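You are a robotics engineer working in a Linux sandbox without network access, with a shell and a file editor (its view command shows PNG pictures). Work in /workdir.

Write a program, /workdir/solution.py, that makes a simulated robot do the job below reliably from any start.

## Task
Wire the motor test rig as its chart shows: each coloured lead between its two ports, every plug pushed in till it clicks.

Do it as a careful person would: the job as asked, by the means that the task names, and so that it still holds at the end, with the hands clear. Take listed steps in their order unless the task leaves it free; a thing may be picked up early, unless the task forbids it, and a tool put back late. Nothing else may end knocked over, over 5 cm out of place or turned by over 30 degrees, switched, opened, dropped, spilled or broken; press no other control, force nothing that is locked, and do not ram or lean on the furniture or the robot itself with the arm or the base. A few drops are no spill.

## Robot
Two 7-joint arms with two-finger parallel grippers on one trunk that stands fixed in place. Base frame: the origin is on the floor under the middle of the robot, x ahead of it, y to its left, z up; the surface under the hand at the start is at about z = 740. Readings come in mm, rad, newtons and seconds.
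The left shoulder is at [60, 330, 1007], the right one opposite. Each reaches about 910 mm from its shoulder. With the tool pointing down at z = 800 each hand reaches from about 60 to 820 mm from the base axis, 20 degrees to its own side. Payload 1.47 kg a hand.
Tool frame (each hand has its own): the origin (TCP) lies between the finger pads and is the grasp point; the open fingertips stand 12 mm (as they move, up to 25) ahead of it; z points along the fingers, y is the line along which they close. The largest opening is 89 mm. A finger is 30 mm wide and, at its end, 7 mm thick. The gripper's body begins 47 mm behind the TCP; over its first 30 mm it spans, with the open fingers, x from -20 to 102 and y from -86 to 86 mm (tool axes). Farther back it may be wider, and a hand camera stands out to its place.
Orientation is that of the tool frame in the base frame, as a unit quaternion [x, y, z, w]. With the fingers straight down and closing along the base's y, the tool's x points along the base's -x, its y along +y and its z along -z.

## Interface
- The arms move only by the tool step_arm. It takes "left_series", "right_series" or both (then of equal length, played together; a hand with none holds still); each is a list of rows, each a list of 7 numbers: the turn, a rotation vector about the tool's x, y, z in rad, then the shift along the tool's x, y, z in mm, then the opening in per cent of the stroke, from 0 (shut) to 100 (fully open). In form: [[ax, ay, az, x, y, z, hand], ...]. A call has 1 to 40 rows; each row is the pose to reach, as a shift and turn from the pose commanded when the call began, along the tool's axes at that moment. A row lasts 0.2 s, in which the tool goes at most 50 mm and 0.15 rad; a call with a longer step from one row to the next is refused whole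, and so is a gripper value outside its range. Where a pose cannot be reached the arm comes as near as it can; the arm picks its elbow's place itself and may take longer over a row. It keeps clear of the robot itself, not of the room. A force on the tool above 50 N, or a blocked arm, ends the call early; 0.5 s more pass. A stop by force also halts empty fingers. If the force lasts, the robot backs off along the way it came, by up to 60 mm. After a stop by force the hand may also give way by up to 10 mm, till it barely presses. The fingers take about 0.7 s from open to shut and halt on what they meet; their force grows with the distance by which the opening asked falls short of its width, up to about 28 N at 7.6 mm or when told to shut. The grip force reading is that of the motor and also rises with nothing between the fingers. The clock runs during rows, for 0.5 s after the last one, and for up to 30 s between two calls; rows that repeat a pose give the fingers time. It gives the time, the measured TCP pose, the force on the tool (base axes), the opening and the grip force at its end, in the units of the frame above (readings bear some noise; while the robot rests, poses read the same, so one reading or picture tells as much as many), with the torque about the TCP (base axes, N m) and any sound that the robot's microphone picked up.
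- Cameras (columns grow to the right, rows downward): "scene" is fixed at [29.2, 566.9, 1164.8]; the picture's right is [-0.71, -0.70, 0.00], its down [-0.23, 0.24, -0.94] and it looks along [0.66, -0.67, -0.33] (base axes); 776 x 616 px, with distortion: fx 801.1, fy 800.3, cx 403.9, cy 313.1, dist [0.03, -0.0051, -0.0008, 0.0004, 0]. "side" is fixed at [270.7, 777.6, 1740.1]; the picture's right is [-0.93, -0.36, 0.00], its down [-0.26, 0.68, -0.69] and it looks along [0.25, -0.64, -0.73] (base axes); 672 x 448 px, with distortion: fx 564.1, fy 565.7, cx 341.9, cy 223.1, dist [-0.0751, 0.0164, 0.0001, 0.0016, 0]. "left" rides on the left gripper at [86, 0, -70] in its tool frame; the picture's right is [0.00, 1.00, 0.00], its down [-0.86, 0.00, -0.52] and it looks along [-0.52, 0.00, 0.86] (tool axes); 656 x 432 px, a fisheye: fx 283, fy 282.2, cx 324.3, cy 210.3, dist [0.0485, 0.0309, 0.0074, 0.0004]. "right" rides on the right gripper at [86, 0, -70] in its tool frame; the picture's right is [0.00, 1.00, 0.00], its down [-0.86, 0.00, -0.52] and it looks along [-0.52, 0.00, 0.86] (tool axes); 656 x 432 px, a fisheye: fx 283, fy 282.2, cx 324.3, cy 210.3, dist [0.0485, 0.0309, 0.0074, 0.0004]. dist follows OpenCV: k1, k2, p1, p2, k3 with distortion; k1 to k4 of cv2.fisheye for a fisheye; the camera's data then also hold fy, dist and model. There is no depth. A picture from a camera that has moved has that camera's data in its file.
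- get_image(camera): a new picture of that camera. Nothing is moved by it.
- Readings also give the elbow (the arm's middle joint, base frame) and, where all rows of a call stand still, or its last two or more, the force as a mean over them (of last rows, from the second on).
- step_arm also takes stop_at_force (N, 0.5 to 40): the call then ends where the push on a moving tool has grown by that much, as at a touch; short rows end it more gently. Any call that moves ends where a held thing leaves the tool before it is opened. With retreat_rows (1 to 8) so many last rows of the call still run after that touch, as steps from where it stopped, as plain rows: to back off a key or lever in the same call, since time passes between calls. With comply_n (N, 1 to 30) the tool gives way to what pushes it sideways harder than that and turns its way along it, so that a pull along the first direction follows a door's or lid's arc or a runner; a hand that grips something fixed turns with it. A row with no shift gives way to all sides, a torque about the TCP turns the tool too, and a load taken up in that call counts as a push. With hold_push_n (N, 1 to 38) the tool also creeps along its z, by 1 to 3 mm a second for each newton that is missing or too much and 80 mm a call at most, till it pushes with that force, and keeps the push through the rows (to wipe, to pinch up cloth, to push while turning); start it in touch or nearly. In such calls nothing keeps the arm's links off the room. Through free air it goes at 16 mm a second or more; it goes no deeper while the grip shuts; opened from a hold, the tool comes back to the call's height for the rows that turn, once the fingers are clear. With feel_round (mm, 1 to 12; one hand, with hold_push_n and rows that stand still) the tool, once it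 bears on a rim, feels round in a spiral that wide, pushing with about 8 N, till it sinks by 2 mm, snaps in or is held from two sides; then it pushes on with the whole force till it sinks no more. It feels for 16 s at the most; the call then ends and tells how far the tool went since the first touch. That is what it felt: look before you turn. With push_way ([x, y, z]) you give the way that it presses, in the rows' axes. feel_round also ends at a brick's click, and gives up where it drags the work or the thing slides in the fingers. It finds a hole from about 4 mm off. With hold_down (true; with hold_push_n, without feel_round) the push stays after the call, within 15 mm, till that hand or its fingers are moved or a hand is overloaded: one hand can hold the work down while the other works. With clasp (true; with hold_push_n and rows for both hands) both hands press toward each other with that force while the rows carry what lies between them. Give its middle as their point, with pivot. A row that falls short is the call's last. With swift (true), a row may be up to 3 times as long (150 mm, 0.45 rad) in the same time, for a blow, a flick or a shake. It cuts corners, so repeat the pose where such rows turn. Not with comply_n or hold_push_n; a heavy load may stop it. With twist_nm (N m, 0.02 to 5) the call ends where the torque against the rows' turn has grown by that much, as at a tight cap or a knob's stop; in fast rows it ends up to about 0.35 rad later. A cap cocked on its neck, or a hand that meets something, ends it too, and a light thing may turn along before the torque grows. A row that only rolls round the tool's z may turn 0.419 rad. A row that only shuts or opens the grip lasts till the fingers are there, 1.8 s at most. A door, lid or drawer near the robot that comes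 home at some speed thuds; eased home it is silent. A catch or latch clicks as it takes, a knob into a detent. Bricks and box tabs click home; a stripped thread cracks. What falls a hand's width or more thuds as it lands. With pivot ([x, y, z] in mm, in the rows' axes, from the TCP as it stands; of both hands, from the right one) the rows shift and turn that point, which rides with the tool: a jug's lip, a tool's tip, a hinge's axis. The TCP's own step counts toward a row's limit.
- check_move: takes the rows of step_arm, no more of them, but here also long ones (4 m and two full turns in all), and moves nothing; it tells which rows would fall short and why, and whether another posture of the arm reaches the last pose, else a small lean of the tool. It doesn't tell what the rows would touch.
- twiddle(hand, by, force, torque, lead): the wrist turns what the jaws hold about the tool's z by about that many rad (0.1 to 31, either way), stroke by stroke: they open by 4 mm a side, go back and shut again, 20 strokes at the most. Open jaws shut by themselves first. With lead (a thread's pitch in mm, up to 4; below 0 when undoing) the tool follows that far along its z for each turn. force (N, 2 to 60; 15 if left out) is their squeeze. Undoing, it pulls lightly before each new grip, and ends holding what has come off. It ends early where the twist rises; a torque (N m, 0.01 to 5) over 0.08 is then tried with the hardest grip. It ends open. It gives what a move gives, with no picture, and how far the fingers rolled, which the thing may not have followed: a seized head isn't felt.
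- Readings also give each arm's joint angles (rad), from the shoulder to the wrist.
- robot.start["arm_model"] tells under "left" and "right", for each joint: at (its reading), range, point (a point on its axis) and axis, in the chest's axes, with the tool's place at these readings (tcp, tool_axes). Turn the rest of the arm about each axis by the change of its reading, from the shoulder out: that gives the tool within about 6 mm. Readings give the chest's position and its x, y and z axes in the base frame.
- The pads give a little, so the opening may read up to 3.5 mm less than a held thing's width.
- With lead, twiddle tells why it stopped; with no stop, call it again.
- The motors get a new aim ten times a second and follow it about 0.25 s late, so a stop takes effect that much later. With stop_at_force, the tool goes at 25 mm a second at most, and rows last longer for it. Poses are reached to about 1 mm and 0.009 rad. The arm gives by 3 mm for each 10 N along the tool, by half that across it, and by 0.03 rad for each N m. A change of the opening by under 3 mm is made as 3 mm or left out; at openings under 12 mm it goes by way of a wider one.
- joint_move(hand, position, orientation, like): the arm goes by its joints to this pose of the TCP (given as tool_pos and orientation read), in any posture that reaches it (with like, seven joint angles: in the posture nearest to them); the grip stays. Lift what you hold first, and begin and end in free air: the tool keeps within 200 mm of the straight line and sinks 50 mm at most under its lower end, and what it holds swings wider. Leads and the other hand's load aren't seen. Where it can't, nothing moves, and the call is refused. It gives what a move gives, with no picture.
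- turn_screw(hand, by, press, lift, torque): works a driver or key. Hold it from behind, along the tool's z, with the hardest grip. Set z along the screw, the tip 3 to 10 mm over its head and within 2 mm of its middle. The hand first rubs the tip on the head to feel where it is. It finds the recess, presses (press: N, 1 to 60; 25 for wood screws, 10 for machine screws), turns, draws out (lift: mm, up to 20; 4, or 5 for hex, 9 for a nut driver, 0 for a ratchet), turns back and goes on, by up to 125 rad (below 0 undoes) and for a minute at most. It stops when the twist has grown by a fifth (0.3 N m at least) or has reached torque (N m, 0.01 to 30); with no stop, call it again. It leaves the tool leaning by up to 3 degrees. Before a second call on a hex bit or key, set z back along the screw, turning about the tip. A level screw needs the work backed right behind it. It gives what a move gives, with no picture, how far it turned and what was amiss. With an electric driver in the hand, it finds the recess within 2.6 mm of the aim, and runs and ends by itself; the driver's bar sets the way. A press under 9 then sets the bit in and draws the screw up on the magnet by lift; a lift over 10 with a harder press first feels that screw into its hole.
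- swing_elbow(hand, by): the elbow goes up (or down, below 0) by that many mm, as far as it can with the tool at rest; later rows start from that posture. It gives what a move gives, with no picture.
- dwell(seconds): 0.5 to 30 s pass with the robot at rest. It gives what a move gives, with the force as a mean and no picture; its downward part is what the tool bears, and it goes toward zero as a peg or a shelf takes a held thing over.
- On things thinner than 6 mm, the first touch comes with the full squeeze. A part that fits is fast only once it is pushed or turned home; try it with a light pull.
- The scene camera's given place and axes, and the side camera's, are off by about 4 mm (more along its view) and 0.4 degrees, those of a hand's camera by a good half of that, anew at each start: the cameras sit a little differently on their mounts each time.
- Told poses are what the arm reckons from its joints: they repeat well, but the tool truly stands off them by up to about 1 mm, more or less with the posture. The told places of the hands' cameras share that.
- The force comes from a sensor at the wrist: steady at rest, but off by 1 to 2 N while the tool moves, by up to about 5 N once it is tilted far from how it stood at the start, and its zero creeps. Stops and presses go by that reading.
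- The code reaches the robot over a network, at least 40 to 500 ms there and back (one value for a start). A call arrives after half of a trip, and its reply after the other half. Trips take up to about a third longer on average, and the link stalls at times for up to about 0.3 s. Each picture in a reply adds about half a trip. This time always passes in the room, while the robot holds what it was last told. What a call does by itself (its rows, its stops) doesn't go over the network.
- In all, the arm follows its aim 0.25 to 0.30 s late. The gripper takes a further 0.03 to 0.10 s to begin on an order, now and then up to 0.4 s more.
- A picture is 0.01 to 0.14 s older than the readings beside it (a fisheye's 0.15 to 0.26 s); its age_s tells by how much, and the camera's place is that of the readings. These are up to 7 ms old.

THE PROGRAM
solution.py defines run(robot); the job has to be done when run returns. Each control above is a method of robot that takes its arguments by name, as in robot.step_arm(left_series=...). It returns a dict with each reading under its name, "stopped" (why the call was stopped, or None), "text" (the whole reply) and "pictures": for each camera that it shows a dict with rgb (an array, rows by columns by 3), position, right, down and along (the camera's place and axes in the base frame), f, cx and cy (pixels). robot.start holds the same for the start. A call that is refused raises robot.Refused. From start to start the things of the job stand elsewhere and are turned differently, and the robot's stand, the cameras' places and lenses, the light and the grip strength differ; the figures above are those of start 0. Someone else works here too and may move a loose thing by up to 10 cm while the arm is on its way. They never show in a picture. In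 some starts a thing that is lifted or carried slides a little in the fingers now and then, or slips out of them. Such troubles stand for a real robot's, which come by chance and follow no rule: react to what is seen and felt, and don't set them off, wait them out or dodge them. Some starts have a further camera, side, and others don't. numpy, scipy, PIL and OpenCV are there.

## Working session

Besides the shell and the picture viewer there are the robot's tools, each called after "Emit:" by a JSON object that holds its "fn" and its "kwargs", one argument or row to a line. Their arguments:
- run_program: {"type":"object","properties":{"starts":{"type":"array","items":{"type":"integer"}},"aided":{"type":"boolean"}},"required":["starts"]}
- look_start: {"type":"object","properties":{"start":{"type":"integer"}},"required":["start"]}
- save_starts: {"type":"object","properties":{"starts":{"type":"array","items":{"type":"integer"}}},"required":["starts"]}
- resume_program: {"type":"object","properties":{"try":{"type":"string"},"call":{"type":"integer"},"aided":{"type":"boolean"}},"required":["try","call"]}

Start 0 reads:
t: 0.0
left_tool_pos: [437.4, 152.6, 1059.4]
left_orientation: [-0.001, 1.0, 0.0, 0.001]
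left_contact_force: [0.0, 0.0, 0.0]
left_ft_torque: [0.0, 0.0, 0.0]
left_grip_width: 88.8
left_grasp_force: 0.1
left_joint angles: [1.079, -0.255, -0.562, 1.998, -0.138, 1.361, -2.58]
left_elbow: [69.9, 371.0, 1302.1]
right_tool_pos: [436.5, -155.4, 1016.7]
right_orientation: [0.0, 1.0, 0.0, 0.0]
right_contact_force: [0.0, 0.0, 0.0]
right_ft_torque: [0.0, 0.0, 0.0]
right_grip_width: 88.8
right_grasp_force: 0.1
right_joint angles: [1.037, -0.25, -0.545, 2.119, -0.136, 1.241, -2.59]
right_elbow: [69.0, -369.1, 1302.1]
chest position: [-0.1, -0.0, 1007.1]
chest axes: [[1.0, 0.0004, 0.0], [-0.0004, 1.0, 0.0], [0.0, 0.0, 1.0]]
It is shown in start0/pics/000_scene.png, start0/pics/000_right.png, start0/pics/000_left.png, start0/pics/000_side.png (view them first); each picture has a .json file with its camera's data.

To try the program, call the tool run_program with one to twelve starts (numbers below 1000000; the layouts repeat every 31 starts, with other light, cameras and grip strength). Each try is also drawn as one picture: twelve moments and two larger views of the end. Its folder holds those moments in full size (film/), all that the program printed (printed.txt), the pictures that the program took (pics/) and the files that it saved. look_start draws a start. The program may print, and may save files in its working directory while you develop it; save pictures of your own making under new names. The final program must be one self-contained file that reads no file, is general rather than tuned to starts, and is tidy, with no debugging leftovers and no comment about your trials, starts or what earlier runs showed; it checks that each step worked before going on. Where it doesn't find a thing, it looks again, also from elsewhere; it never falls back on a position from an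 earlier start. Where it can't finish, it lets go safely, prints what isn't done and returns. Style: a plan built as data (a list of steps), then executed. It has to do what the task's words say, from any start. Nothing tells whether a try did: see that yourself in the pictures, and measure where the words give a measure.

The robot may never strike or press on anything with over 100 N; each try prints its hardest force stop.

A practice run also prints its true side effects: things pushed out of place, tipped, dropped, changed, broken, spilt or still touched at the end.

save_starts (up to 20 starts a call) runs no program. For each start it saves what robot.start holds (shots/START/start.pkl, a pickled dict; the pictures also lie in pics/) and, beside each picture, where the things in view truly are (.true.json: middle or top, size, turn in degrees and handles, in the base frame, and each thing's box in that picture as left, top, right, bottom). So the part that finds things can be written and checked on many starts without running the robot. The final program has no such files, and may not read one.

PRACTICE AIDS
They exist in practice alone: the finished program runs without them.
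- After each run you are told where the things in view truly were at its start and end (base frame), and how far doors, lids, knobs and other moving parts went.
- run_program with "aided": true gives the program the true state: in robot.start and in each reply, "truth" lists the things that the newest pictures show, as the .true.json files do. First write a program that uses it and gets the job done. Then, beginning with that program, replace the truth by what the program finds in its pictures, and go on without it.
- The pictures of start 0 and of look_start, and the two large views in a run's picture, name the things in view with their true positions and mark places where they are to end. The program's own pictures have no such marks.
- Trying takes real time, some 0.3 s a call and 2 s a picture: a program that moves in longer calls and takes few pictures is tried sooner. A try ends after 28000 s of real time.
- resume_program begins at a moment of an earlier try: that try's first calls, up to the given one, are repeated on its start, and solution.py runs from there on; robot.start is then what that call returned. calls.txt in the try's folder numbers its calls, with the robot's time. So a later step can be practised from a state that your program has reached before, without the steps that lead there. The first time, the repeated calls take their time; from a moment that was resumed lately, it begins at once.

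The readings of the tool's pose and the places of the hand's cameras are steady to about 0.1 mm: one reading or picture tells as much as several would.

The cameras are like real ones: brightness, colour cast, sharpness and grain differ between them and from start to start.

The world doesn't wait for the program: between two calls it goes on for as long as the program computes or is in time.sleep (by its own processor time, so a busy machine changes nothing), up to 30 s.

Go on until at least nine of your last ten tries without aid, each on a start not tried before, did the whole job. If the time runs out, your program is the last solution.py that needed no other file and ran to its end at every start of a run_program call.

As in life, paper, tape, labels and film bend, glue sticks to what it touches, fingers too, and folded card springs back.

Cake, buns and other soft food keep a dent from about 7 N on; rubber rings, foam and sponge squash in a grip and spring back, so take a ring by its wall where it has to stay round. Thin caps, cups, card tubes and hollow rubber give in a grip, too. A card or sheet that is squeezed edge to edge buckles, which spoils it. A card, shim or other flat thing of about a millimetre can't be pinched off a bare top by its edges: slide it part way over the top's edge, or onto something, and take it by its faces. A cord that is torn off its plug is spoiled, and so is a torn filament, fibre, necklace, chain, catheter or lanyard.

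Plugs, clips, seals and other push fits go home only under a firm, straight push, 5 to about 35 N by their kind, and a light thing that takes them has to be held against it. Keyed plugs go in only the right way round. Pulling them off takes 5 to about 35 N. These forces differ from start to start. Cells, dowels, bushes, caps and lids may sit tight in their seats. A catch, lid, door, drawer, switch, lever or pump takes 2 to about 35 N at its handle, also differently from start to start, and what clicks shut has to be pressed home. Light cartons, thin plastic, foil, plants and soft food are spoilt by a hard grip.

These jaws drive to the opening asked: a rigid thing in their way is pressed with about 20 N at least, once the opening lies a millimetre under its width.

```bash
cd /workdir; ls -laR . | head -50; cat start0/pics/*.json; nproc; free -g; python3 -c "import cv2, scipy, numpy; print(cv2.__version__, scipy.__version__, numpy.__version__)"; pip list 2>/dev/null
```

```text
.:
total 16
drwxr-xr-x  4 agent agent 4096 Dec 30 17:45 .
drwxr-xr-x 22 root  root  4096 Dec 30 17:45 ..
drwxr-xr-x  2 agent agent 4096 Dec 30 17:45 pics
drwxr-xr-x  3 agent agent 4096 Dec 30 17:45 start0

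./pics:
total 8
drwxr-xr-x 2 agent agent 4096 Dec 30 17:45 .
drwxr-xr-x 4 agent agent 4096 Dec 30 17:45 ..

./start0:
total 12
drwxr-xr-x 3 agent agent 4096 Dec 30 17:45 .
drwxr-xr-x 4 agent agent 4096 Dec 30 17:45 ..
drwxr-xr-x 2 agent agent 4096 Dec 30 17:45 pics

./start0/pics:
total 1992
drwxr-xr-x 2 agent agent   4096 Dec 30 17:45 .
drwxr-xr-x 3 agent agent   4096 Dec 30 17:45 ..
-rw-r--r-- 1 agent agent    268 Jan  1  1970 000_left.json
-rw-r--r-- 1 agent agent 367317 Jan  1  1970 000_left.png
-rw-r--r-- 1 agent agent    268 Jan  1  1970 000_right.json
-rw-r--r-- 1 agent agent 434337 Jan  1  1970 000_right.png
-rw-r--r-- 1 agent agent    271 Jan  1  1970 000_scene.json
-rw-r--r-- 1 agent agent 736736 Jan  1  1970 000_scene.png
-rw-r--r-- 1 agent agent    274 Jan  1  1970 000_side.json
-rw-r--r-- 1 agent agent 470688 Jan  1  1970 000_side.png
{"position": [350.1, 151.9, 1130.2], "right": [-0.0028, 1.0, -0.0007], "down": [0.8553, 0.0028, 0.5181], "along": [0.5181, 0.001, -0.8553], "f": 283.0, "cx": 324.3, "cy": 210.3, "fy": 282.2, "dist": [0.0485, 0.0309, 0.0074, 0.0004], "model": "fisheye", "age_s": 0.208}{"position": [350.3, -155.9, 1085.8], "right": [-0.0, 1.0, -0.0009], "down": [0.8558, 0.0004, 0.5174], "along": [0.5174, -0.0007, -0.8558], "f": 283.0, "cx": 324.3, "cy": 210.3, "fy": 282.2, "dist": [0.0485, 0.0309, 0.0074, 0.0004], "model": "fisheye", "age_s": 0.222}{"position": [29.2, 566.9, 1164.8], "right": [-0.7149, -0.6993, 0.0], "down": [-0.2311, 0.2363, -0.9438], "along": [0.66, -0.6747, -0.3305], "f": 801.1, "cx": 403.9, "cy": 313.1, "fy": 800.3, "dist": [0.03, -0.0051, -0.0008, 0.0004, 0], "model": "radial", "age_s": 0.054}{"position": [270.7, 777.6, 1740.1], "right": [-0.9319, -0.3627, 0.0], "down": [-0.2632, 0.6763, -0.688], "along": [0.2495, -0.6412, -0.7257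], "f": 564.1, "cx": 341.9, "cy": 223.1, "fy": 565.7, "dist": [-0.0751, 0.0164, 0.0001, 0.0016, 0], "model": "radial", "age_s": 0.029}2
               total        used        free      shared  buff/cache   available
Mem:               3           0           3           0           0           3
Swap:              0           0           0
4.12.0 1.16.1 2.3.5
```

View /workdir/start0/pics/000_scene.png

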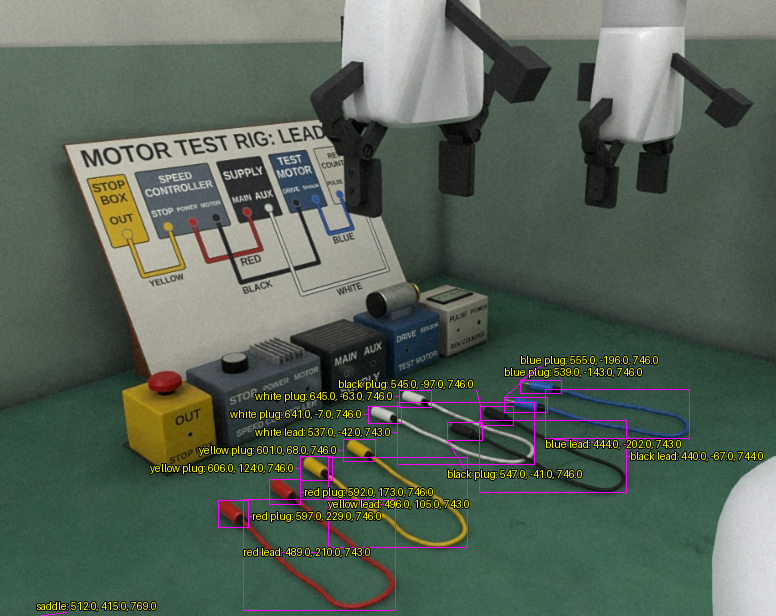

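View /workdir/start0/pics/000_right.png

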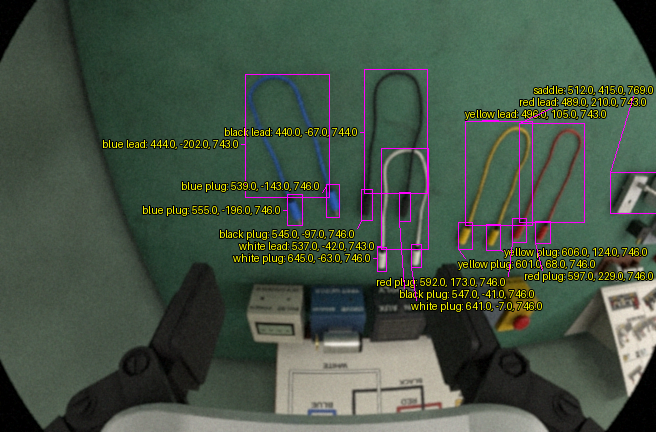

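View /workdir/start0/pics/000_left.png

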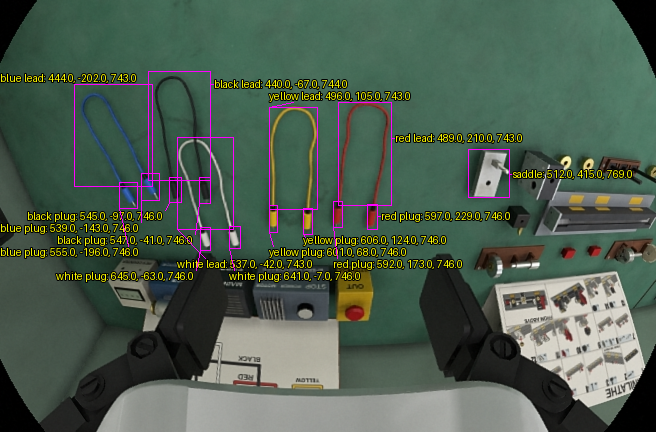

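View /workdir/start0/pics/000_side.png

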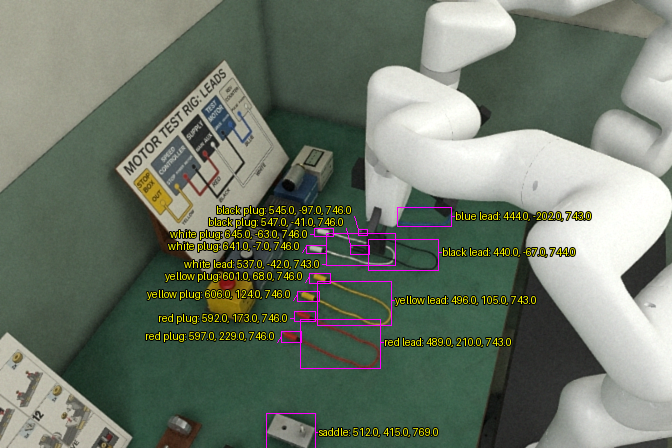

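Emit:
{"fn": "save_starts", "kwargs": {
  "starts": [0,1,2,3,4,5,6,7,8,9,10,11,12,13,14,15,16,17,18,19]
}}

```text
shots/0: start.pkl, pics/000_scene.true.json, pics/000_right.true.json, pics/000_left.true.json, pics/000_side.true.json
shots/1: start.pkl, pics/000_scene.true.json, pics/000_right.true.json, pics/000_left.true.json, pics/000_side.true.json
shots/2: start.pkl, pics/000_scene.true.json, pics/000_right.true.json, pics/000_left.true.json, pics/000_side.true.json
shots/3: start.pkl, pics/000_scene.true.json, pics/000_right.true.json, pics/000_left.true.json, pics/000_side.true.json
shots/4: start.pkl, pics/000_scene.true.json, pics/000_right.true.json, pics/000_left.true.json, pics/000_side.true.json
shots/5: start.pkl, pics/000_scene.true.json, pics/000_right.true.json, pics/000_left.true.json, pics/000_side.true.json
shots/6: start.pkl, pics/000_scene.true.json, pics/000_right.true.json, pics/000_left.true.json, pics/000_side.true.json
shots/7: start.pkl, pics/000_scene.true.json, pics/000_right.true.json, pics/000_left.true.json, pics/000_side.true.json
shots/8: start.pkl, pics/000_scene.true.json, pics/000_right.true.json, pics/000_left.true.json, pics/000_side.true.json
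shots/9: start.pkl, pics/000_scene.true.json, pics/000_right.true.json, pics/000_left.true.json, pics/000_side.true.json
shots/10: start.pkl, pics/000_scene.true.json, pics/000_right.true.json, pics/000_left.true.json, pics/000_side.true.json
shots/11: start.pkl, pics/000_scene.true.json, pics/000_right.true.json, pics/000_left.true.json, pics/000_side.true.json
shots/12: start.pkl, pics/000_scene.true.json, pics/000_right.true.json, pics/000_left.true.json, pics/000_side.true.json
shots/13: start.pkl, pics/000_scene.true.json, pics/000_right.true.json, pics/000_left.true.json, pics/000_side.true.json
shots/14: start.pkl, pics/000_scene.true.json, pics/000_right.true.json, pics/000_left.true.json, pics/000_side.true.json
shots/15: start.pkl, pics/000_scene.true.json, pics/000_right.true.json, pics/000_left.true.json, pics/000_side.true.json
shots/16: start.pkl, pics/000_scene.true.json, pics/000_right.true.json, pics/000_left.true.json, pics/000_side.true.json
shots/17: start.pkl, pics/000_scene.true.json, pics/000_right.true.json, pics/000_left.true.json, pics/000_side.true.json
shots/18: start.pkl, pics/000_scene.true.json, pics/000_right.true.json, pics/000_left.true.json, pics/000_side.true.json
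shots/19: start.pkl, pics/000_scene.true.json, pics/000_right.true.json, pics/000_left.true.json, pics/000_side.true.json
```

```bash
cd /workdir; ls shots/0 shots/0/pics; cat shots/0/pics/000_left.true.json; echo; cat shots/0/pics/000_scene.true.json; echo; python3 -c "
import pickle
d=pickle.load(open('shots/0/start.pkl','rb'))
for k,v in d.items():
    if k=='pictures':
        for c,p in v.items(): print(c,{a:(b if a!='rgb' else b.shape) for a,b in p.items()})
    else: print(k,repr(v))
"
```

```text
shots/0:
pics
start.pkl

shots/0/pics:
000_left.json
000_left.png
000_left.true.json
000_right.json
000_right.png
000_right.true.json
000_scene.json
000_scene.png
000_scene.true.json
000_side.json
000_side.png
000_side.true.json
{"time_s": 0.0, "things": [{"name": "yellow lead", "centre": [496.0, 105.0, 743.0], "corners": [[426.0, 97.0, 742.0], [577.0, 70.0, 746.0], [582.0, 126.0, 746.0], [433.0, 133.0, 742.0]], "top_z": 746.0, "box": [269, 107, 317, 209]}, {"name": "yellow plug", "centre": [606.0, 124.0, 746.0], "size": [12.0, 12.0, 52.0], "yaw": -95.0, "tilt": 90, "foot_top_z": [740.0, 752.0], "box": [303, 208, 312, 234]}, {"name": "yellow plug", "centre": [601.0, 68.0, 746.0], "size": [12.0, 12.0, 52.0], "yaw": -95.0, "tilt": 90, "foot_top_z": [740.0, 752.0], "box": [269, 205, 277, 232]}, {"name": "red lead", "centre": [489.0, 210.0, 743.0], "corners": [[419.0, 197.0, 742.0], [571.0, 175.0, 746.0], [576.0, 231.0, 746.0], [428.0, 237.0, 742.0]], "top_z": 746.0, "box": [338, 102, 391, 205]}, {"name": "red plug", "centre": [597.0, 229.0, 746.0], "size": [12.0, 12.0, 48.0], "yaw": -95.0, "tilt": 90, "foot_top_z": [740.0, 752.0], "box": [367, 204, 377, 229]}, {"name": "red plug", "centre": [592.0, 173.0, 746.0], "size": [12.0, 12.0, 48.0], "yaw": -95.0, "tilt": 90, "foot_top_z":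 [740.0, 752.0], "box": [333, 201, 342, 227]}, {"name": "black lead", "centre": [440.0, -67.0, 744.0], "corners": [[375.0, -47.0, 743.0], [375.0, -87.0, 742.0], [524.0, -96.0, 746.0], [525.0, -41.0, 747.0]], "top_z": 747.0, "box": [148, 71, 210, 180]}, {"name": "black plug", "centre": [547.0, -41.0, 746.0], "size": [12.0, 12.0, 48.0], "yaw": -90.0, "tilt": 89, "foot_top_z": [740.0, 753.0], "box": [199, 177, 210, 203]}, {"name": "black plug", "centre": [545.0, -97.0, 746.0], "size": [12.0, 12.0, 48.0], "yaw": -91.0, "tilt": 90, "foot_top_z": [740.0, 752.0], "box": [169, 177, 181, 202]}, {"name": "blue lead", "centre": [444.0, -202.0, 743.0], "corners": [[378.0, -200.0, 742.0], [393.0, -244.0, 742.0], [532.0, -203.0, 746.0], [516.0, -150.0, 746.0]], "top_z": 746.0, "box": [74, 84, 152, 186]}, {"name": "blue plug", "centre": [539.0, -143.0, 746.0], "size": [12.0, 12.0, 52.0], "yaw": -73.0, "tilt": 90, "foot_top_z": [740.0, 752.0], "box": [141, 173, 159, 200]}, {"name": "blue plug", "centre": [555.0, -196.0, 746.0], "size": [12.0, 12.0, 52.0], "yaw": -73.0, "tilt": 90, "foot_top_z": [740.0, 752.0], "box": [119, 182, 137, 208]}, {"name": "white lead", "centre": [537.0, -42.0, 743.0], "corners": [[470.0, -29.0, 742.0], [475.0, -69.0, 742.0], [623.0, -64.0, 746.0], [619.0, -8.0, 746.0]], "top_z": 746.0, "box": [177, 137, 233, 229]}, {"name": "white plug", "centre": [641.0, -7.0, 746.0], "size": [12.0, 12.0, 48.0], "yaw": -86.0, "tilt": 90, "foot_top_z": [740.0, 752.0], "box": [229, 226, 240, 248]}, {"name": "white plug", "centre": [645.0, -63.0, 746.0], "size": [12.0, 12.0, 48.0], "yaw": -86.0, "tilt": 90, "foot_top_z": [740.0, 752.0], "box": [200, 227, 210, 250]}, {"name": "saddle", "centre": [512.0, 415.0, 769.0], "size": [40.0, 77.0, 58.0], "yaw": -90.0, "tilt": 0, "foot_top_z":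 [740.0, 798.0], "box": [468, 149, 509, 197]}]}
{"time_s": 0.0, "things": [{"name": "yellow lead", "centre": [496.0, 105.0, 743.0], "corners": [[426.0, 97.0, 742.0], [577.0, 70.0, 746.0], [582.0, 126.0, 746.0], [433.0, 133.0, 742.0]], "top_z": 746.0, "box": [328, 457, 467, 547]}, {"name": "yellow plug", "centre": [606.0, 124.0, 746.0], "size": [12.0, 12.0, 52.0], "yaw": -95.0, "tilt": 90, "foot_top_z": [740.0, 752.0], "box": [300, 456, 332, 480]}, {"name": "yellow plug", "centre": [601.0, 68.0, 746.0], "size": [12.0, 12.0, 52.0], "yaw": -95.0, "tilt": 90, "foot_top_z": [740.0, 752.0], "box": [343, 439, 375, 461]}, {"name": "red lead", "centre": [489.0, 210.0, 743.0], "corners": [[419.0, 197.0, 742.0], [571.0, 175.0, 746.0], [576.0, 231.0, 746.0], [428.0, 237.0, 742.0]], "top_z": 746.0, "box": [243, 499, 395, 610]}, {"name": "red plug", "centre": [597.0, 229.0, 746.0], "size": [12.0, 12.0, 48.0], "yaw": -95.0, "tilt": 90, "foot_top_z": [740.0, 752.0], "box": [218, 500, 248, 527]}, {"name": "red plug", "centre": [592.0, 173.0, 746.0], "size": [12.0, 12.0, 48.0], "yaw": -95.0, "tilt": 90, "foot_top_z": [740.0, 752.0], "box": [269, 479, 300, 504]}, {"name": "black lead", "centre": [440.0, -67.0, 744.0], "corners": [[375.0, -47.0, 743.0], [375.0, -87.0, 742.0], [524.0, -96.0, 746.0], [525.0, -41.0, 747.0]], "top_z": 747.0, "box": [479, 420, 626, 492]}, {"name": "black plug", "centre": [547.0, -41.0, 746.0], "size": [12.0, 12.0, 48.0], "yaw": -90.0, "tilt": 89, "foot_top_z": [740.0, 753.0], "box": [447, 422, 482, 440]}, {"name": "black plug", "centre": [545.0, -97.0, 746.0], "size": [12.0, 12.0, 48.0], "yaw": -91.0, "tilt": 90, "foot_top_z": [740.0, 752.0], "box": [480, 406, 513, 425]}, {"name": "blue lead", "centre": [444.0, -202.0, 743.0], "corners": [[378.0, -200.0, 742.0],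 [393.0, -244.0, 742.0], [532.0, -203.0, 746.0], [516.0, -150.0, 746.0]], "top_z": 746.0, "box": [545, 389, 689, 438]}, {"name": "blue plug", "centre": [539.0, -143.0, 746.0], "size": [12.0, 12.0, 52.0], "yaw": -73.0, "tilt": 90, "foot_top_z": [740.0, 752.0], "box": [504, 397, 547, 412]}, {"name": "blue plug", "centre": [555.0, -196.0, 746.0], "size": [12.0, 12.0, 52.0], "yaw": -73.0, "tilt": 90, "foot_top_z": [740.0, 752.0], "box": [520, 380, 561, 393]}, {"name": "white lead", "centre": [537.0, -42.0, 743.0], "corners": [[470.0, -29.0, 742.0], [475.0, -69.0, 742.0], [623.0, -64.0, 746.0], [619.0, -8.0, 746.0]], "top_z": 746.0, "box": [397, 402, 534, 464]}, {"name": "white plug", "centre": [641.0, -7.0, 746.0], "size": [12.0, 12.0, 48.0], "yaw": -86.0, "tilt": 90, "foot_top_z": [740.0, 752.0], "box": [368, 406, 401, 423]}, {"name": "white plug", "centre": [645.0, -63.0, 746.0], "size": [12.0, 12.0, 48.0], "yaw": -86.0, "tilt": 90, "foot_top_z": [740.0, 752.0], "box": [399, 390, 431, 407]}, {"name": "saddle", "centre": [512.0, 415.0, 769.0], "size": [40.0, 77.0, 58.0], "yaw": -90.0, "tilt": 0, "foot_top_z": [740.0, 798.0], "box": [37, 616, 95, 636]}]}
stopped None
text 't: 0.0\nleft_tool_pos: [437.4, 152.6, 1059.4]\nleft_orientation: [-0.001, 1.0, 0.0, 0.001]\nleft_contact_force: [0.0, 0.0, 0.0]\nleft_ft_torque: [0.0, 0.0, 0.0]\nleft_grip_width: 88.8\nleft_grasp_force: 0.1\nleft_joint angles: [1.079, -0.255, -0.562, 1.998, -0.138, 1.361, -2.58]\nleft_elbow: [69.9, 371.0, 1302.1]\nright_tool_pos: [436.5, -155.4, 1016.7]\nright_orientation: [0.0, 1.0, 0.0, 0.0]\nright_contact_force: [0.0, 0.0, 0.0]\nright_ft_torque: [0.0, 0.0, 0.0]\nright_grip_width: 88.8\nright_grasp_force: 0.1\nright_joint angles: [1.037, -0.25, -0.545, 2.119, -0.136, 1.241, -2.59]\nright_elbow: [69.0, -369.1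, 1302.1]\nchest position: [-0.1, -0.0, 1007.1]\nchest axes: [[1.0, 0.0004, 0.0], [-0.0004, 1.0, 0.0], [0.0, 0.0, 1.0]]'
t 0.0
left_tool_pos [437.4, 152.6, 1059.4]
left_orientation [-0.001, 1.0, 0.0, 0.001]
left_contact_force [0.0, 0.0, 0.0]
left_ft_torque [0.0, 0.0, 0.0]
left_grip_width 88.8
left_grasp_force 0.1
left_joint angles [1.079, -0.255, -0.562, 1.998, -0.138, 1.361, -2.58]
left_elbow [69.9, 371.0, 1302.1]
right_tool_pos [436.5, -155.4, 1016.7]
right_orientation [0.0, 1.0, 0.0, 0.0]
right_contact_force [0.0, 0.0, 0.0]
right_ft_torque [0.0, 0.0, 0.0]
right_grip_width 88.8
right_grasp_force 0.1
right_joint angles [1.037, -0.25, -0.545, 2.119, -0.136, 1.241, -2.59]
right_elbow [69.0, -369.1, 1302.1]
chest position [-0.1, -0.0, 1007.1]
chest axes [[1.0, 0.0004, 0.0], [-0.0004, 1.0, 0.0], [0.0, 0.0, 1.0]]
scene {'position': array([  29.2,  566.9, 1164.8]), 'right': array([-0.7149, -0.6993,  0.    ]), 'down': array([-0.2311,  0.2363, -0.9438]), 'along': array([ 0.66  , -0.6747, -0.3305]), 'f': 801.1, 'cx': 403.9, 'cy': 313.1, 'fy': 800.3, 'dist': array([ 0.03  , -0.0051, -0.0008,  0.0004,  0.    ]), 'model': 'radial', 'age_s': 0.054, 'rgb': (616, 776, 3)}
right {'position': array([ 350.3, -155.9, 1085.8]), 'right': array([-0.e+00,  1.e+00, -9.e-04]), 'down': array([8.558e-01, 4.000e-04, 5.174e-01]), 'along': array([ 5.174e-01, -7.000e-04, -8.558e-01]), 'f': 283.0, 'cx': 324.3, 'cy': 210.3, 'fy': 282.2, 'dist': array([0.0485, 0.0309, 0.0074, 0.0004]), 'model': 'fisheye', 'age_s': 0.222, 'rgb': (432, 656, 3)}
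left {'position': array([ 350.1,  151.9, 1130.2]), 'right': array([-2.8e-03,  1.0e+00, -7.0e-04]), 'down': array([0.8553, 0.0028, 0.5181]), 'along': array([ 0.5181,  0.001 , -0.8553]), 'f': 283.0, 'cx': 324.3, 'cy': 210.3, 'fy': 282.2, 'dist': array([0.0485, 0.0309, 0.0074, 0.0004]), 'model': 'fisheye', 'age_s': 0.208, 'rgb': (432, 656, 3)}
side {'position': array([ 270.7,  777.6, 1740.1]), 'right': array([-0.9319, -0.3627,  0.    ]), 'down': array([-0.2632,  0.6763, -0.688 ]), 'along': array([ 0.2495, -0.6412, -0.7257]), 'f': 564.1, 'cx': 341.9, 'cy': 223.1, 'fy': 565.7, 'dist': array([-0.0751,  0.0164,  0.0001,  0.0016,  0.    ]), 'model': 'radial', 'age_s': 0.029, 'rgb': (448, 672, 3)}
arm_model {'left': {'at': [1.07879, -0.25534, -0.56165, 1.99805, -0.13788, 1.36153, -2.57907], 'range': [[-3.05433, 3.05433], [-2.02458, 2.05949], [-3.05433, 3.05433], [-0.05236, 3.15905], [-3.05433, 3.05433], [-1.65806, 3.10669], [-3.05433, 3.05433]], 'point': [[60.0, 330.0, 0.0], [60.0, 330.0, 0.0], [25.0, 395.2, 283.5], [70.0, 370.6, 294.7], [372.9, 193.0, 299.2], [372.9, 193.0, 299.2], [437.4, 152.5, 202.3]], 'axis': [[0.0, 0.0, -1.0], [0.8814, 0.4723, 0.0], [0.1193, -0.2227, -0.9676], [0.5026, 0.854, -0.1345], [-0.8287, 0.5203, 0.2063], [0.5317, 0.8469, 0.0], [-0.0012, 0.0008, 1.0]], 'slides': [False, False, False, False, False, False, False], 'tcp': [437.6, 152.4, 52.5], 'tool_axes': [[-1.0, -0.0018, -0.0012], [-0.0018, 1.0, -0.0008], [0.0012, -0.0008, -1.0]]}, 'right': {'at': [1.03603, -0.24958, -0.54384, 2.119, -0.13648, 1.24023, -2.59007], 'range': [[-3.05433, 3.05433], [-2.02458, 2.05949], [-3.05433, 3.05433], [-0.05236, 3.15905], [-3.05433, 3.05433], [-1.65806, 3.10669], [-3.05433, 3.05433]], 'point': [[60.0, -330.0, 0.0], [60.0, -330.0, 0.0], [23.1, -392.3, 283.9], [68.7, -368.7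, 295.0], [371.5, -195.2, 256.5], [371.5, -195.2, 256.5], [436.3, -155.5, 159.5]], 'axis': [[0.0, 0.0, 1.0], [-0.8604, 0.5097, 0.0], [-0.1259, -0.2126, 0.969], [-0.4807, 0.8675, 0.1278], [0.8062, 0.4946, -0.3246], [-0.5232, 0.8522, -0.0009], [0.0005, -0.0008, -1.0]], 'slides': [False, False, False, False, False, False, False], 'tcp': [436.4, -155.6, 9.7], 'tool_axes': [[-1.0, 0.0009, -0.0005], [0.0009, 1.0, -0.0008], [0.0005, -0.0008, -1.0]]}}
```

Emit:
{"fn": "save_starts", "kwargs": {
  "starts": [20,21,22,23,24,25,26,27,28,29,30,31,32,33]
}}

```text
shots/20: start.pkl, pics/000_scene.true.json, pics/000_right.true.json, pics/000_left.true.json, pics/000_side.true.json
shots/21: start.pkl, pics/000_scene.true.json, pics/000_right.true.json, pics/000_left.true.json, pics/000_side.true.json
shots/22: start.pkl, pics/000_scene.true.json, pics/000_right.true.json, pics/000_left.true.json, pics/000_side.true.json
shots/23: start.pkl, pics/000_scene.true.json, pics/000_right.true.json, pics/000_left.true.json, pics/000_side.true.json
shots/24: start.pkl, pics/000_scene.true.json, pics/000_right.true.json, pics/000_left.true.json, pics/000_side.true.json
shots/25: start.pkl, pics/000_scene.true.json, pics/000_right.true.json, pics/000_left.true.json, pics/000_side.true.json
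shots/26: start.pkl, pics/000_scene.true.json, pics/000_right.true.json, pics/000_left.true.json, pics/000_side.true.json
shots/27: start.pkl, pics/000_scene.true.json, pics/000_right.true.json, pics/000_left.true.json, pics/000_side.true.json
shots/28: start.pkl, pics/000_scene.true.json, pics/000_right.true.json, pics/000_left.true.json, pics/000_side.true.json
shots/29: start.pkl, pics/000_scene.true.json, pics/000_right.true.json, pics/000_left.true.json, pics/000_side.true.json
shots/30: start.pkl, pics/000_scene.true.json, pics/000_right.true.json, pics/000_left.true.json, pics/000_side.true.json
shots/31: start.pkl, pics/000_scene.true.json, pics/000_right.true.json, pics/000_left.true.json, pics/000_side.true.json
shots/32: start.pkl, pics/000_scene.true.json, pics/000_right.true.json, pics/000_left.true.json, pics/000_side.true.json
shots/33: start.pkl, pics/000_scene.true.json, pics/000_right.true.json, pics/000_left.true.json, pics/000_side.true.json
```

```bash
cd /workdir; mkdir -p dev view; cat > dev/mont.py <<'E'
import pickle, numpy as np, cv2, sys
def load(s): return pickle.load(open(f'/workdir/shots/{s}/start.pkl','rb'))
def mont(ims, cols, size=None):
    if size: ims=[cv2.resize(i,size,interpolation=cv2.INTER_AREA) for i in ims]
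    h=max(i.shape[0] for i in ims); w=max(i.shape[1] for i in ims)
    rows=(len(ims)+cols-1)//cols
    out=np.zeros((rows*h,cols*w,3),np.uint8)
    for k,i in enumerate(ims):
        if i.ndim==2: i=np.dstack([i]*3)
        out[k//cols*h:k//cols*h+i.shape[0],k%cols*w:k%cols*w+i.shape[1]]=i
    return out
def save(p,im): cv2.imwrite(p,im[...,::-1] if im.ndim==3 else im)
if __name__=='__main__':
    for cam in ['scene','left','right']:
      for b in range(0,34,6):
        ims=[]
        for s in range(b,min(b+6,34)):
            im=load(s)['pictures'][cam]['rgb'].copy()
            cv2.putText(im,str(s),(5,30),0,1,(255,255,0),2)
            ims.append(im)
        save(f'/workdir/view/m_{cam}_{b}.png',mont(ims,3))
    for s in range(34):
        d=load(s)
        print(s,d['left_tool_pos'],d['right_tool_pos'],d['chest position'],list(d['pictures']),[ (p['rgb'].shape[:2],p['f']) for p in d['pictures'].values()], d['pictures']['scene']['position'])
E
python3 dev/mont.py
```

```text
0 [437.4, 152.6, 1059.4] [436.5, -155.4, 1016.7] [-0.1, -0.0, 1007.1] ['scene', 'right', 'left', 'side'] [((616, 776), 801.1), ((432, 656), 283.0), ((432, 656), 283.0), ((448, 672), 564.1)] [  29.2  566.9 1164.8]
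1 [410.7, 213.9, 1062.9] [366.9, -135.3, 1074.4] [0.0, 0.0, 1006.9] ['scene', 'right', 'left', 'side'] [((616, 776), 847.6), ((432, 656), 283.0), ((432, 656), 283.0), ((448, 672), 464.3)] [ 265.  1026.6 1415. ]
2 [373.3, 118.3, 1088.3] [358.4, -157.9, 1115.5] [0.2, -0.1, 1007.1] ['scene', 'right', 'left', 'side'] [((616, 776), 809.7), ((432, 656), 283.0), ((432, 656), 283.0), ((448, 672), 564.1)] [ 110.5  650.9 1105.4]
3 [438.2, 148.7, 1032.4] [407.9, -218.4, 1069.6] [-0.2, -0.0, 1007.0] ['scene', 'right', 'left', 'side'] [((616, 776), 697.6), ((432, 656), 283.0), ((432, 656), 283.0), ((448, 672), 564.1)] [ 446.1  729.  1212.9]
4 [448.9, 209.7, 1034.4] [353.5, -169.4, 1097.5] [-0.1, 0.1, 1006.9] ['scene', 'right', 'left', 'side'] [((616, 776), 779.5), ((432, 656), 283.0), ((432, 656), 283.0), ((448, 672), 564.1)] [  72.4  597.3 1088.5]
5 [360.7, 151.0, 1092.9] [416.3, -202.3, 1015.3] [-0.1, -0.1, 1006.9] ['scene', 'right', 'left', 'side'] [((616, 776), 783.2), ((432, 656), 283.0), ((432, 656), 283.0), ((448, 672), 538.8)] [ 179.9  616.9 1220.8]
6 [371.7, 123.2, 1119.4] [372.2, -121.8, 1123.1] [0.1, -0.0, 1006.9] ['scene', 'right', 'left', 'side'] [((616, 776), 805.3), ((432, 656), 283.0), ((432, 656), 283.0), ((448, 672), 564.1)] [ 246.   704.2 1118.7]
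7 [415.1, 204.4, 1024.9] [431.5, -167.7, 1020.4] [-0.0, 0.0, 1006.9] ['scene', 'right', 'left', 'side'] [((616, 776), 739.5), ((432, 656), 283.0), ((432, 656), 283.0), ((448, 672), 438.3)] [ 185.   672.2 1150.9]
8 [442.0, 137.6, 1041.7] [475.4, -242.9, 1016.9] [-0.0, -0.2, 1007.0] ['scene', 'right', 'left', 'side'] [((616, 776), 802.4), ((432, 656), 283.0), ((432, 656), 283.0), ((448, 672), 378.7)] [  63.3  606.2 1066.7]
9 [437.8, 149.3, 1021.4] [347.3, -180.2, 1122.2] [-0.1, 0.0, 1006.9] ['scene', 'right', 'left', 'side'] [((616, 776), 808.6), ((432, 656), 283.0), ((432, 656), 283.0), ((448, 672), 564.1)] [ 167.3  614.3 1170.9]
10 [414.1, 206.8, 1048.4] [413.5, -207.3, 1051.7] [-0.1, 0.1, 1007.1] ['scene', 'right', 'left', 'side'] [((616, 776), 847.6), ((432, 656), 283.0), ((432, 656), 283.0), ((448, 672), 400.4)] [-121.7  834.  1300.6]
11 [455.1, 86.9, 1037.2] [558.9, -304.8, 1020.8] [-0.0, -0.0, 1006.9] ['scene', 'right', 'left', 'side'] [((616, 776), 774.7), ((432, 656), 283.0), ((432, 656), 283.0), ((448, 672), 386.9)] [ 270.3  596.2 1130.1]
12 [423.8, 185.5, 1044.7] [421.6, -189.8, 1053.8] [0.1, -0.0, 1007.0] ['scene', 'right', 'left', 'side'] [((616, 776), 772.7), ((432, 656), 283.0), ((432, 656), 283.0), ((448, 672), 432.8)] [ 106.6  671.7 1185.3]
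13 [361.4, 150.1, 1097.1] [407.2, -220.0, 1067.4] [-0.2, 0.0, 1007.1] ['scene', 'right', 'left', 'side'] [((616, 776), 780.8), ((432, 656), 283.0), ((432, 656), 283.0), ((448, 672), 499.4)] [ 329.3  752.3 1051.5]
14 [421.4, 191.2, 1035.4] [417.0, -202.0, 1050.9] [0.1, 0.0, 1006.8] ['scene', 'right', 'left', 'side'] [((616, 776), 847.6), ((432, 656), 283.0), ((432, 656), 283.0), ((448, 672), 564.1)] [  59.9  926.2 1337.9]
15 [349.9, 174.7, 1114.0] [370.7, -126.0, 1115.3] [-0.1, 0.1, 1006.9] ['scene', 'right', 'left', 'side'] [((616, 776), 749.6), ((432, 656), 283.0), ((432, 656), 283.0), ((448, 672), 564.1)] [ 262.3  657.8 1244.8]
16 [453.0, 94.0, 1037.2] [360.3, -289.7, 1090.4] [0.0, -0.3, 1006.9] ['scene', 'right', 'left', 'side'] [((616, 776), 726.3), ((432, 656), 283.0), ((432, 656), 283.0), ((448, 672), 564.1)] [ 353.2  623.6 1115.6]
17 [352.3, 171.4, 1115.7] [368.7, -132.5, 1081.3] [0.1, -0.0, 1006.8] ['scene', 'right', 'left', 'side'] [((616, 776), 760.1), ((432, 656), 283.0), ((432, 656), 283.0), ((448, 672), 564.1)] [ 441.7  722.7 1231. ]
18 [358.5, 158.1, 1090.9] [431.8, -166.9, 1032.0] [0.2, 0.0, 1007.1] ['scene', 'right', 'left', 'side'] [((616, 776), 777.1), ((432, 656), 283.0), ((432, 656), 283.0), ((448, 672), 543.5)] [  91.3  567.1 1197.6]
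19 [367.9, 134.3, 1083.2] [443.2, -210.2, 1033.5] [0.1, 0.1, 1007.0] ['scene', 'right', 'left', 'side'] [((616, 776), 844.9), ((432, 656), 283.0), ((432, 656), 283.0), ((448, 672), 564.1)] [  89.2  652.3 1193.4]
20 [372.8, 119.3, 1088.3] [416.8, -203.2, 1054.9] [-0.1, -0.1, 1006.9] ['scene', 'right', 'left', 'side'] [((616, 776), 781.6), ((432, 656), 283.0), ((432, 656), 283.0), ((448, 672), 564.1)] [ 205.3  620.7 1235.5]
21 [410.8, 213.3, 1043.6] [418.7, -196.9, 1022.8] [-0.1, -0.0, 1007.3] ['scene', 'right', 'left', 'side'] [((616, 776), 810.1), ((432, 656), 283.0), ((432, 656), 283.0), ((448, 672), 440.7)] [  66.5  654.1 1115.8]
22 [430.1, 170.9, 1052.5] [421.8, -190.5, 1064.6] [0.1, -0.2, 1007.1] ['scene', 'right', 'left', 'side'] [((616, 776), 750.2), ((432, 656), 283.0), ((432, 656), 283.0), ((448, 672), 414.6)] [ 119.1  523.4 1229.7]
23 [362.3, 148.8, 1093.7] [437.3, -151.5, 1057.1] [-0.1, -0.0, 1007.0] ['scene', 'right', 'left', 'side'] [((616, 776), 776.2), ((432, 656), 283.0), ((432, 656), 283.0), ((448, 672), 431.3)] [  68.1  625.6 1132.4]
24 [365.3, 140.6, 1079.9] [372.1, -121.9, 1083.5] [-0.1, 0.0, 1006.9] ['scene', 'right', 'left', 'side'] [((616, 776), 779.3), ((432, 656), 283.0), ((432, 656), 283.0), ((448, 672), 564.1)] [ 356.5  729.5 1194.1]
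25 [423.2, 187.4, 1043.4] [430.1, -171.9, 1062.7] [-0.1, -0.0, 1007.0] ['scene', 'right', 'left', 'side'] [((616, 776), 777.8), ((432, 656), 283.0), ((432, 656), 283.0), ((448, 672), 564.1)] [ 218.9  699.2 1191.2]
26 [372.9, 119.2, 1088.4] [430.6, -169.4, 1027.4] [0.1, -0.0, 1007.1] ['scene', 'right', 'left', 'side'] [((616, 776), 769.7), ((432, 656), 283.0), ((432, 656), 283.0), ((448, 672), 523.4)] [ 448.7  793.5 1101.3]
27 [376.8, 106.1, 1099.1] [445.1, -295.5, 1024.9] [0.1, -0.1, 1007.0] ['scene', 'right', 'left', 'side'] [((616, 776), 786.1), ((432, 656), 283.0), ((432, 656), 283.0), ((448, 672), 564.1)] [ 308.8  655.4 1154. ]
28 [439.8, 143.6, 1048.5] [364.0, -144.8, 1080.4] [-0.1, -0.2, 1007.0] ['scene', 'right', 'left', 'side'] [((616, 776), 774.9), ((432, 656), 283.0), ((432, 656), 283.0), ((448, 672), 415.9)] [  51.8  511.2 1248.7]
29 [433.1, 163.0, 1041.4] [424.9, -183.4, 1055.8] [0.0, 0.0, 1006.8] ['scene', 'right', 'left', 'side'] [((616, 776), 786.4), ((432, 656), 283.0), ((432, 656), 283.0), ((448, 672), 393.0)] [ 210.   660.2 1267.1]
30 [378.8, 97.2, 1067.6] [413.0, -209.4, 1063.0] [0.1, 0.1, 1007.1] ['scene', 'right', 'left', 'side'] [((616, 776), 777.5), ((432, 656), 283.0), ((432, 656), 283.0), ((448, 672), 564.1)] [ 405.7  653.8 1255.8]
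31 [443.1, 134.7, 1040.4] [423.0, -186.1, 1066.8] [0.0, -0.2, 1007.1] ['scene', 'right', 'left', 'side'] [((616, 776), 784.8), ((432, 656), 283.0), ((432, 656), 283.0), ((448, 672), 564.1)] [ 233.5  712.6 1114.7]
32 [438.1, 148.4, 1016.1] [429.2, -173.2, 1044.8] [0.2, 0.1, 1006.9] ['scene', 'right', 'left', 'side'] [((616, 776), 779.4), ((432, 656), 283.0), ((432, 656), 283.0), ((448, 672), 564.1)] [ 322.3  760.4 1131. ]
33 [367.8, 133.8, 1108.8] [369.0, -132.4, 1109.7] [0.1, 0.0, 1006.9] ['scene', 'right', 'left', 'side'] [((616, 776), 783.9), ((432, 656), 283.0), ((432, 656), 283.0), ((448, 672), 564.1)] [ 226.2  685.4 1200. ]
```

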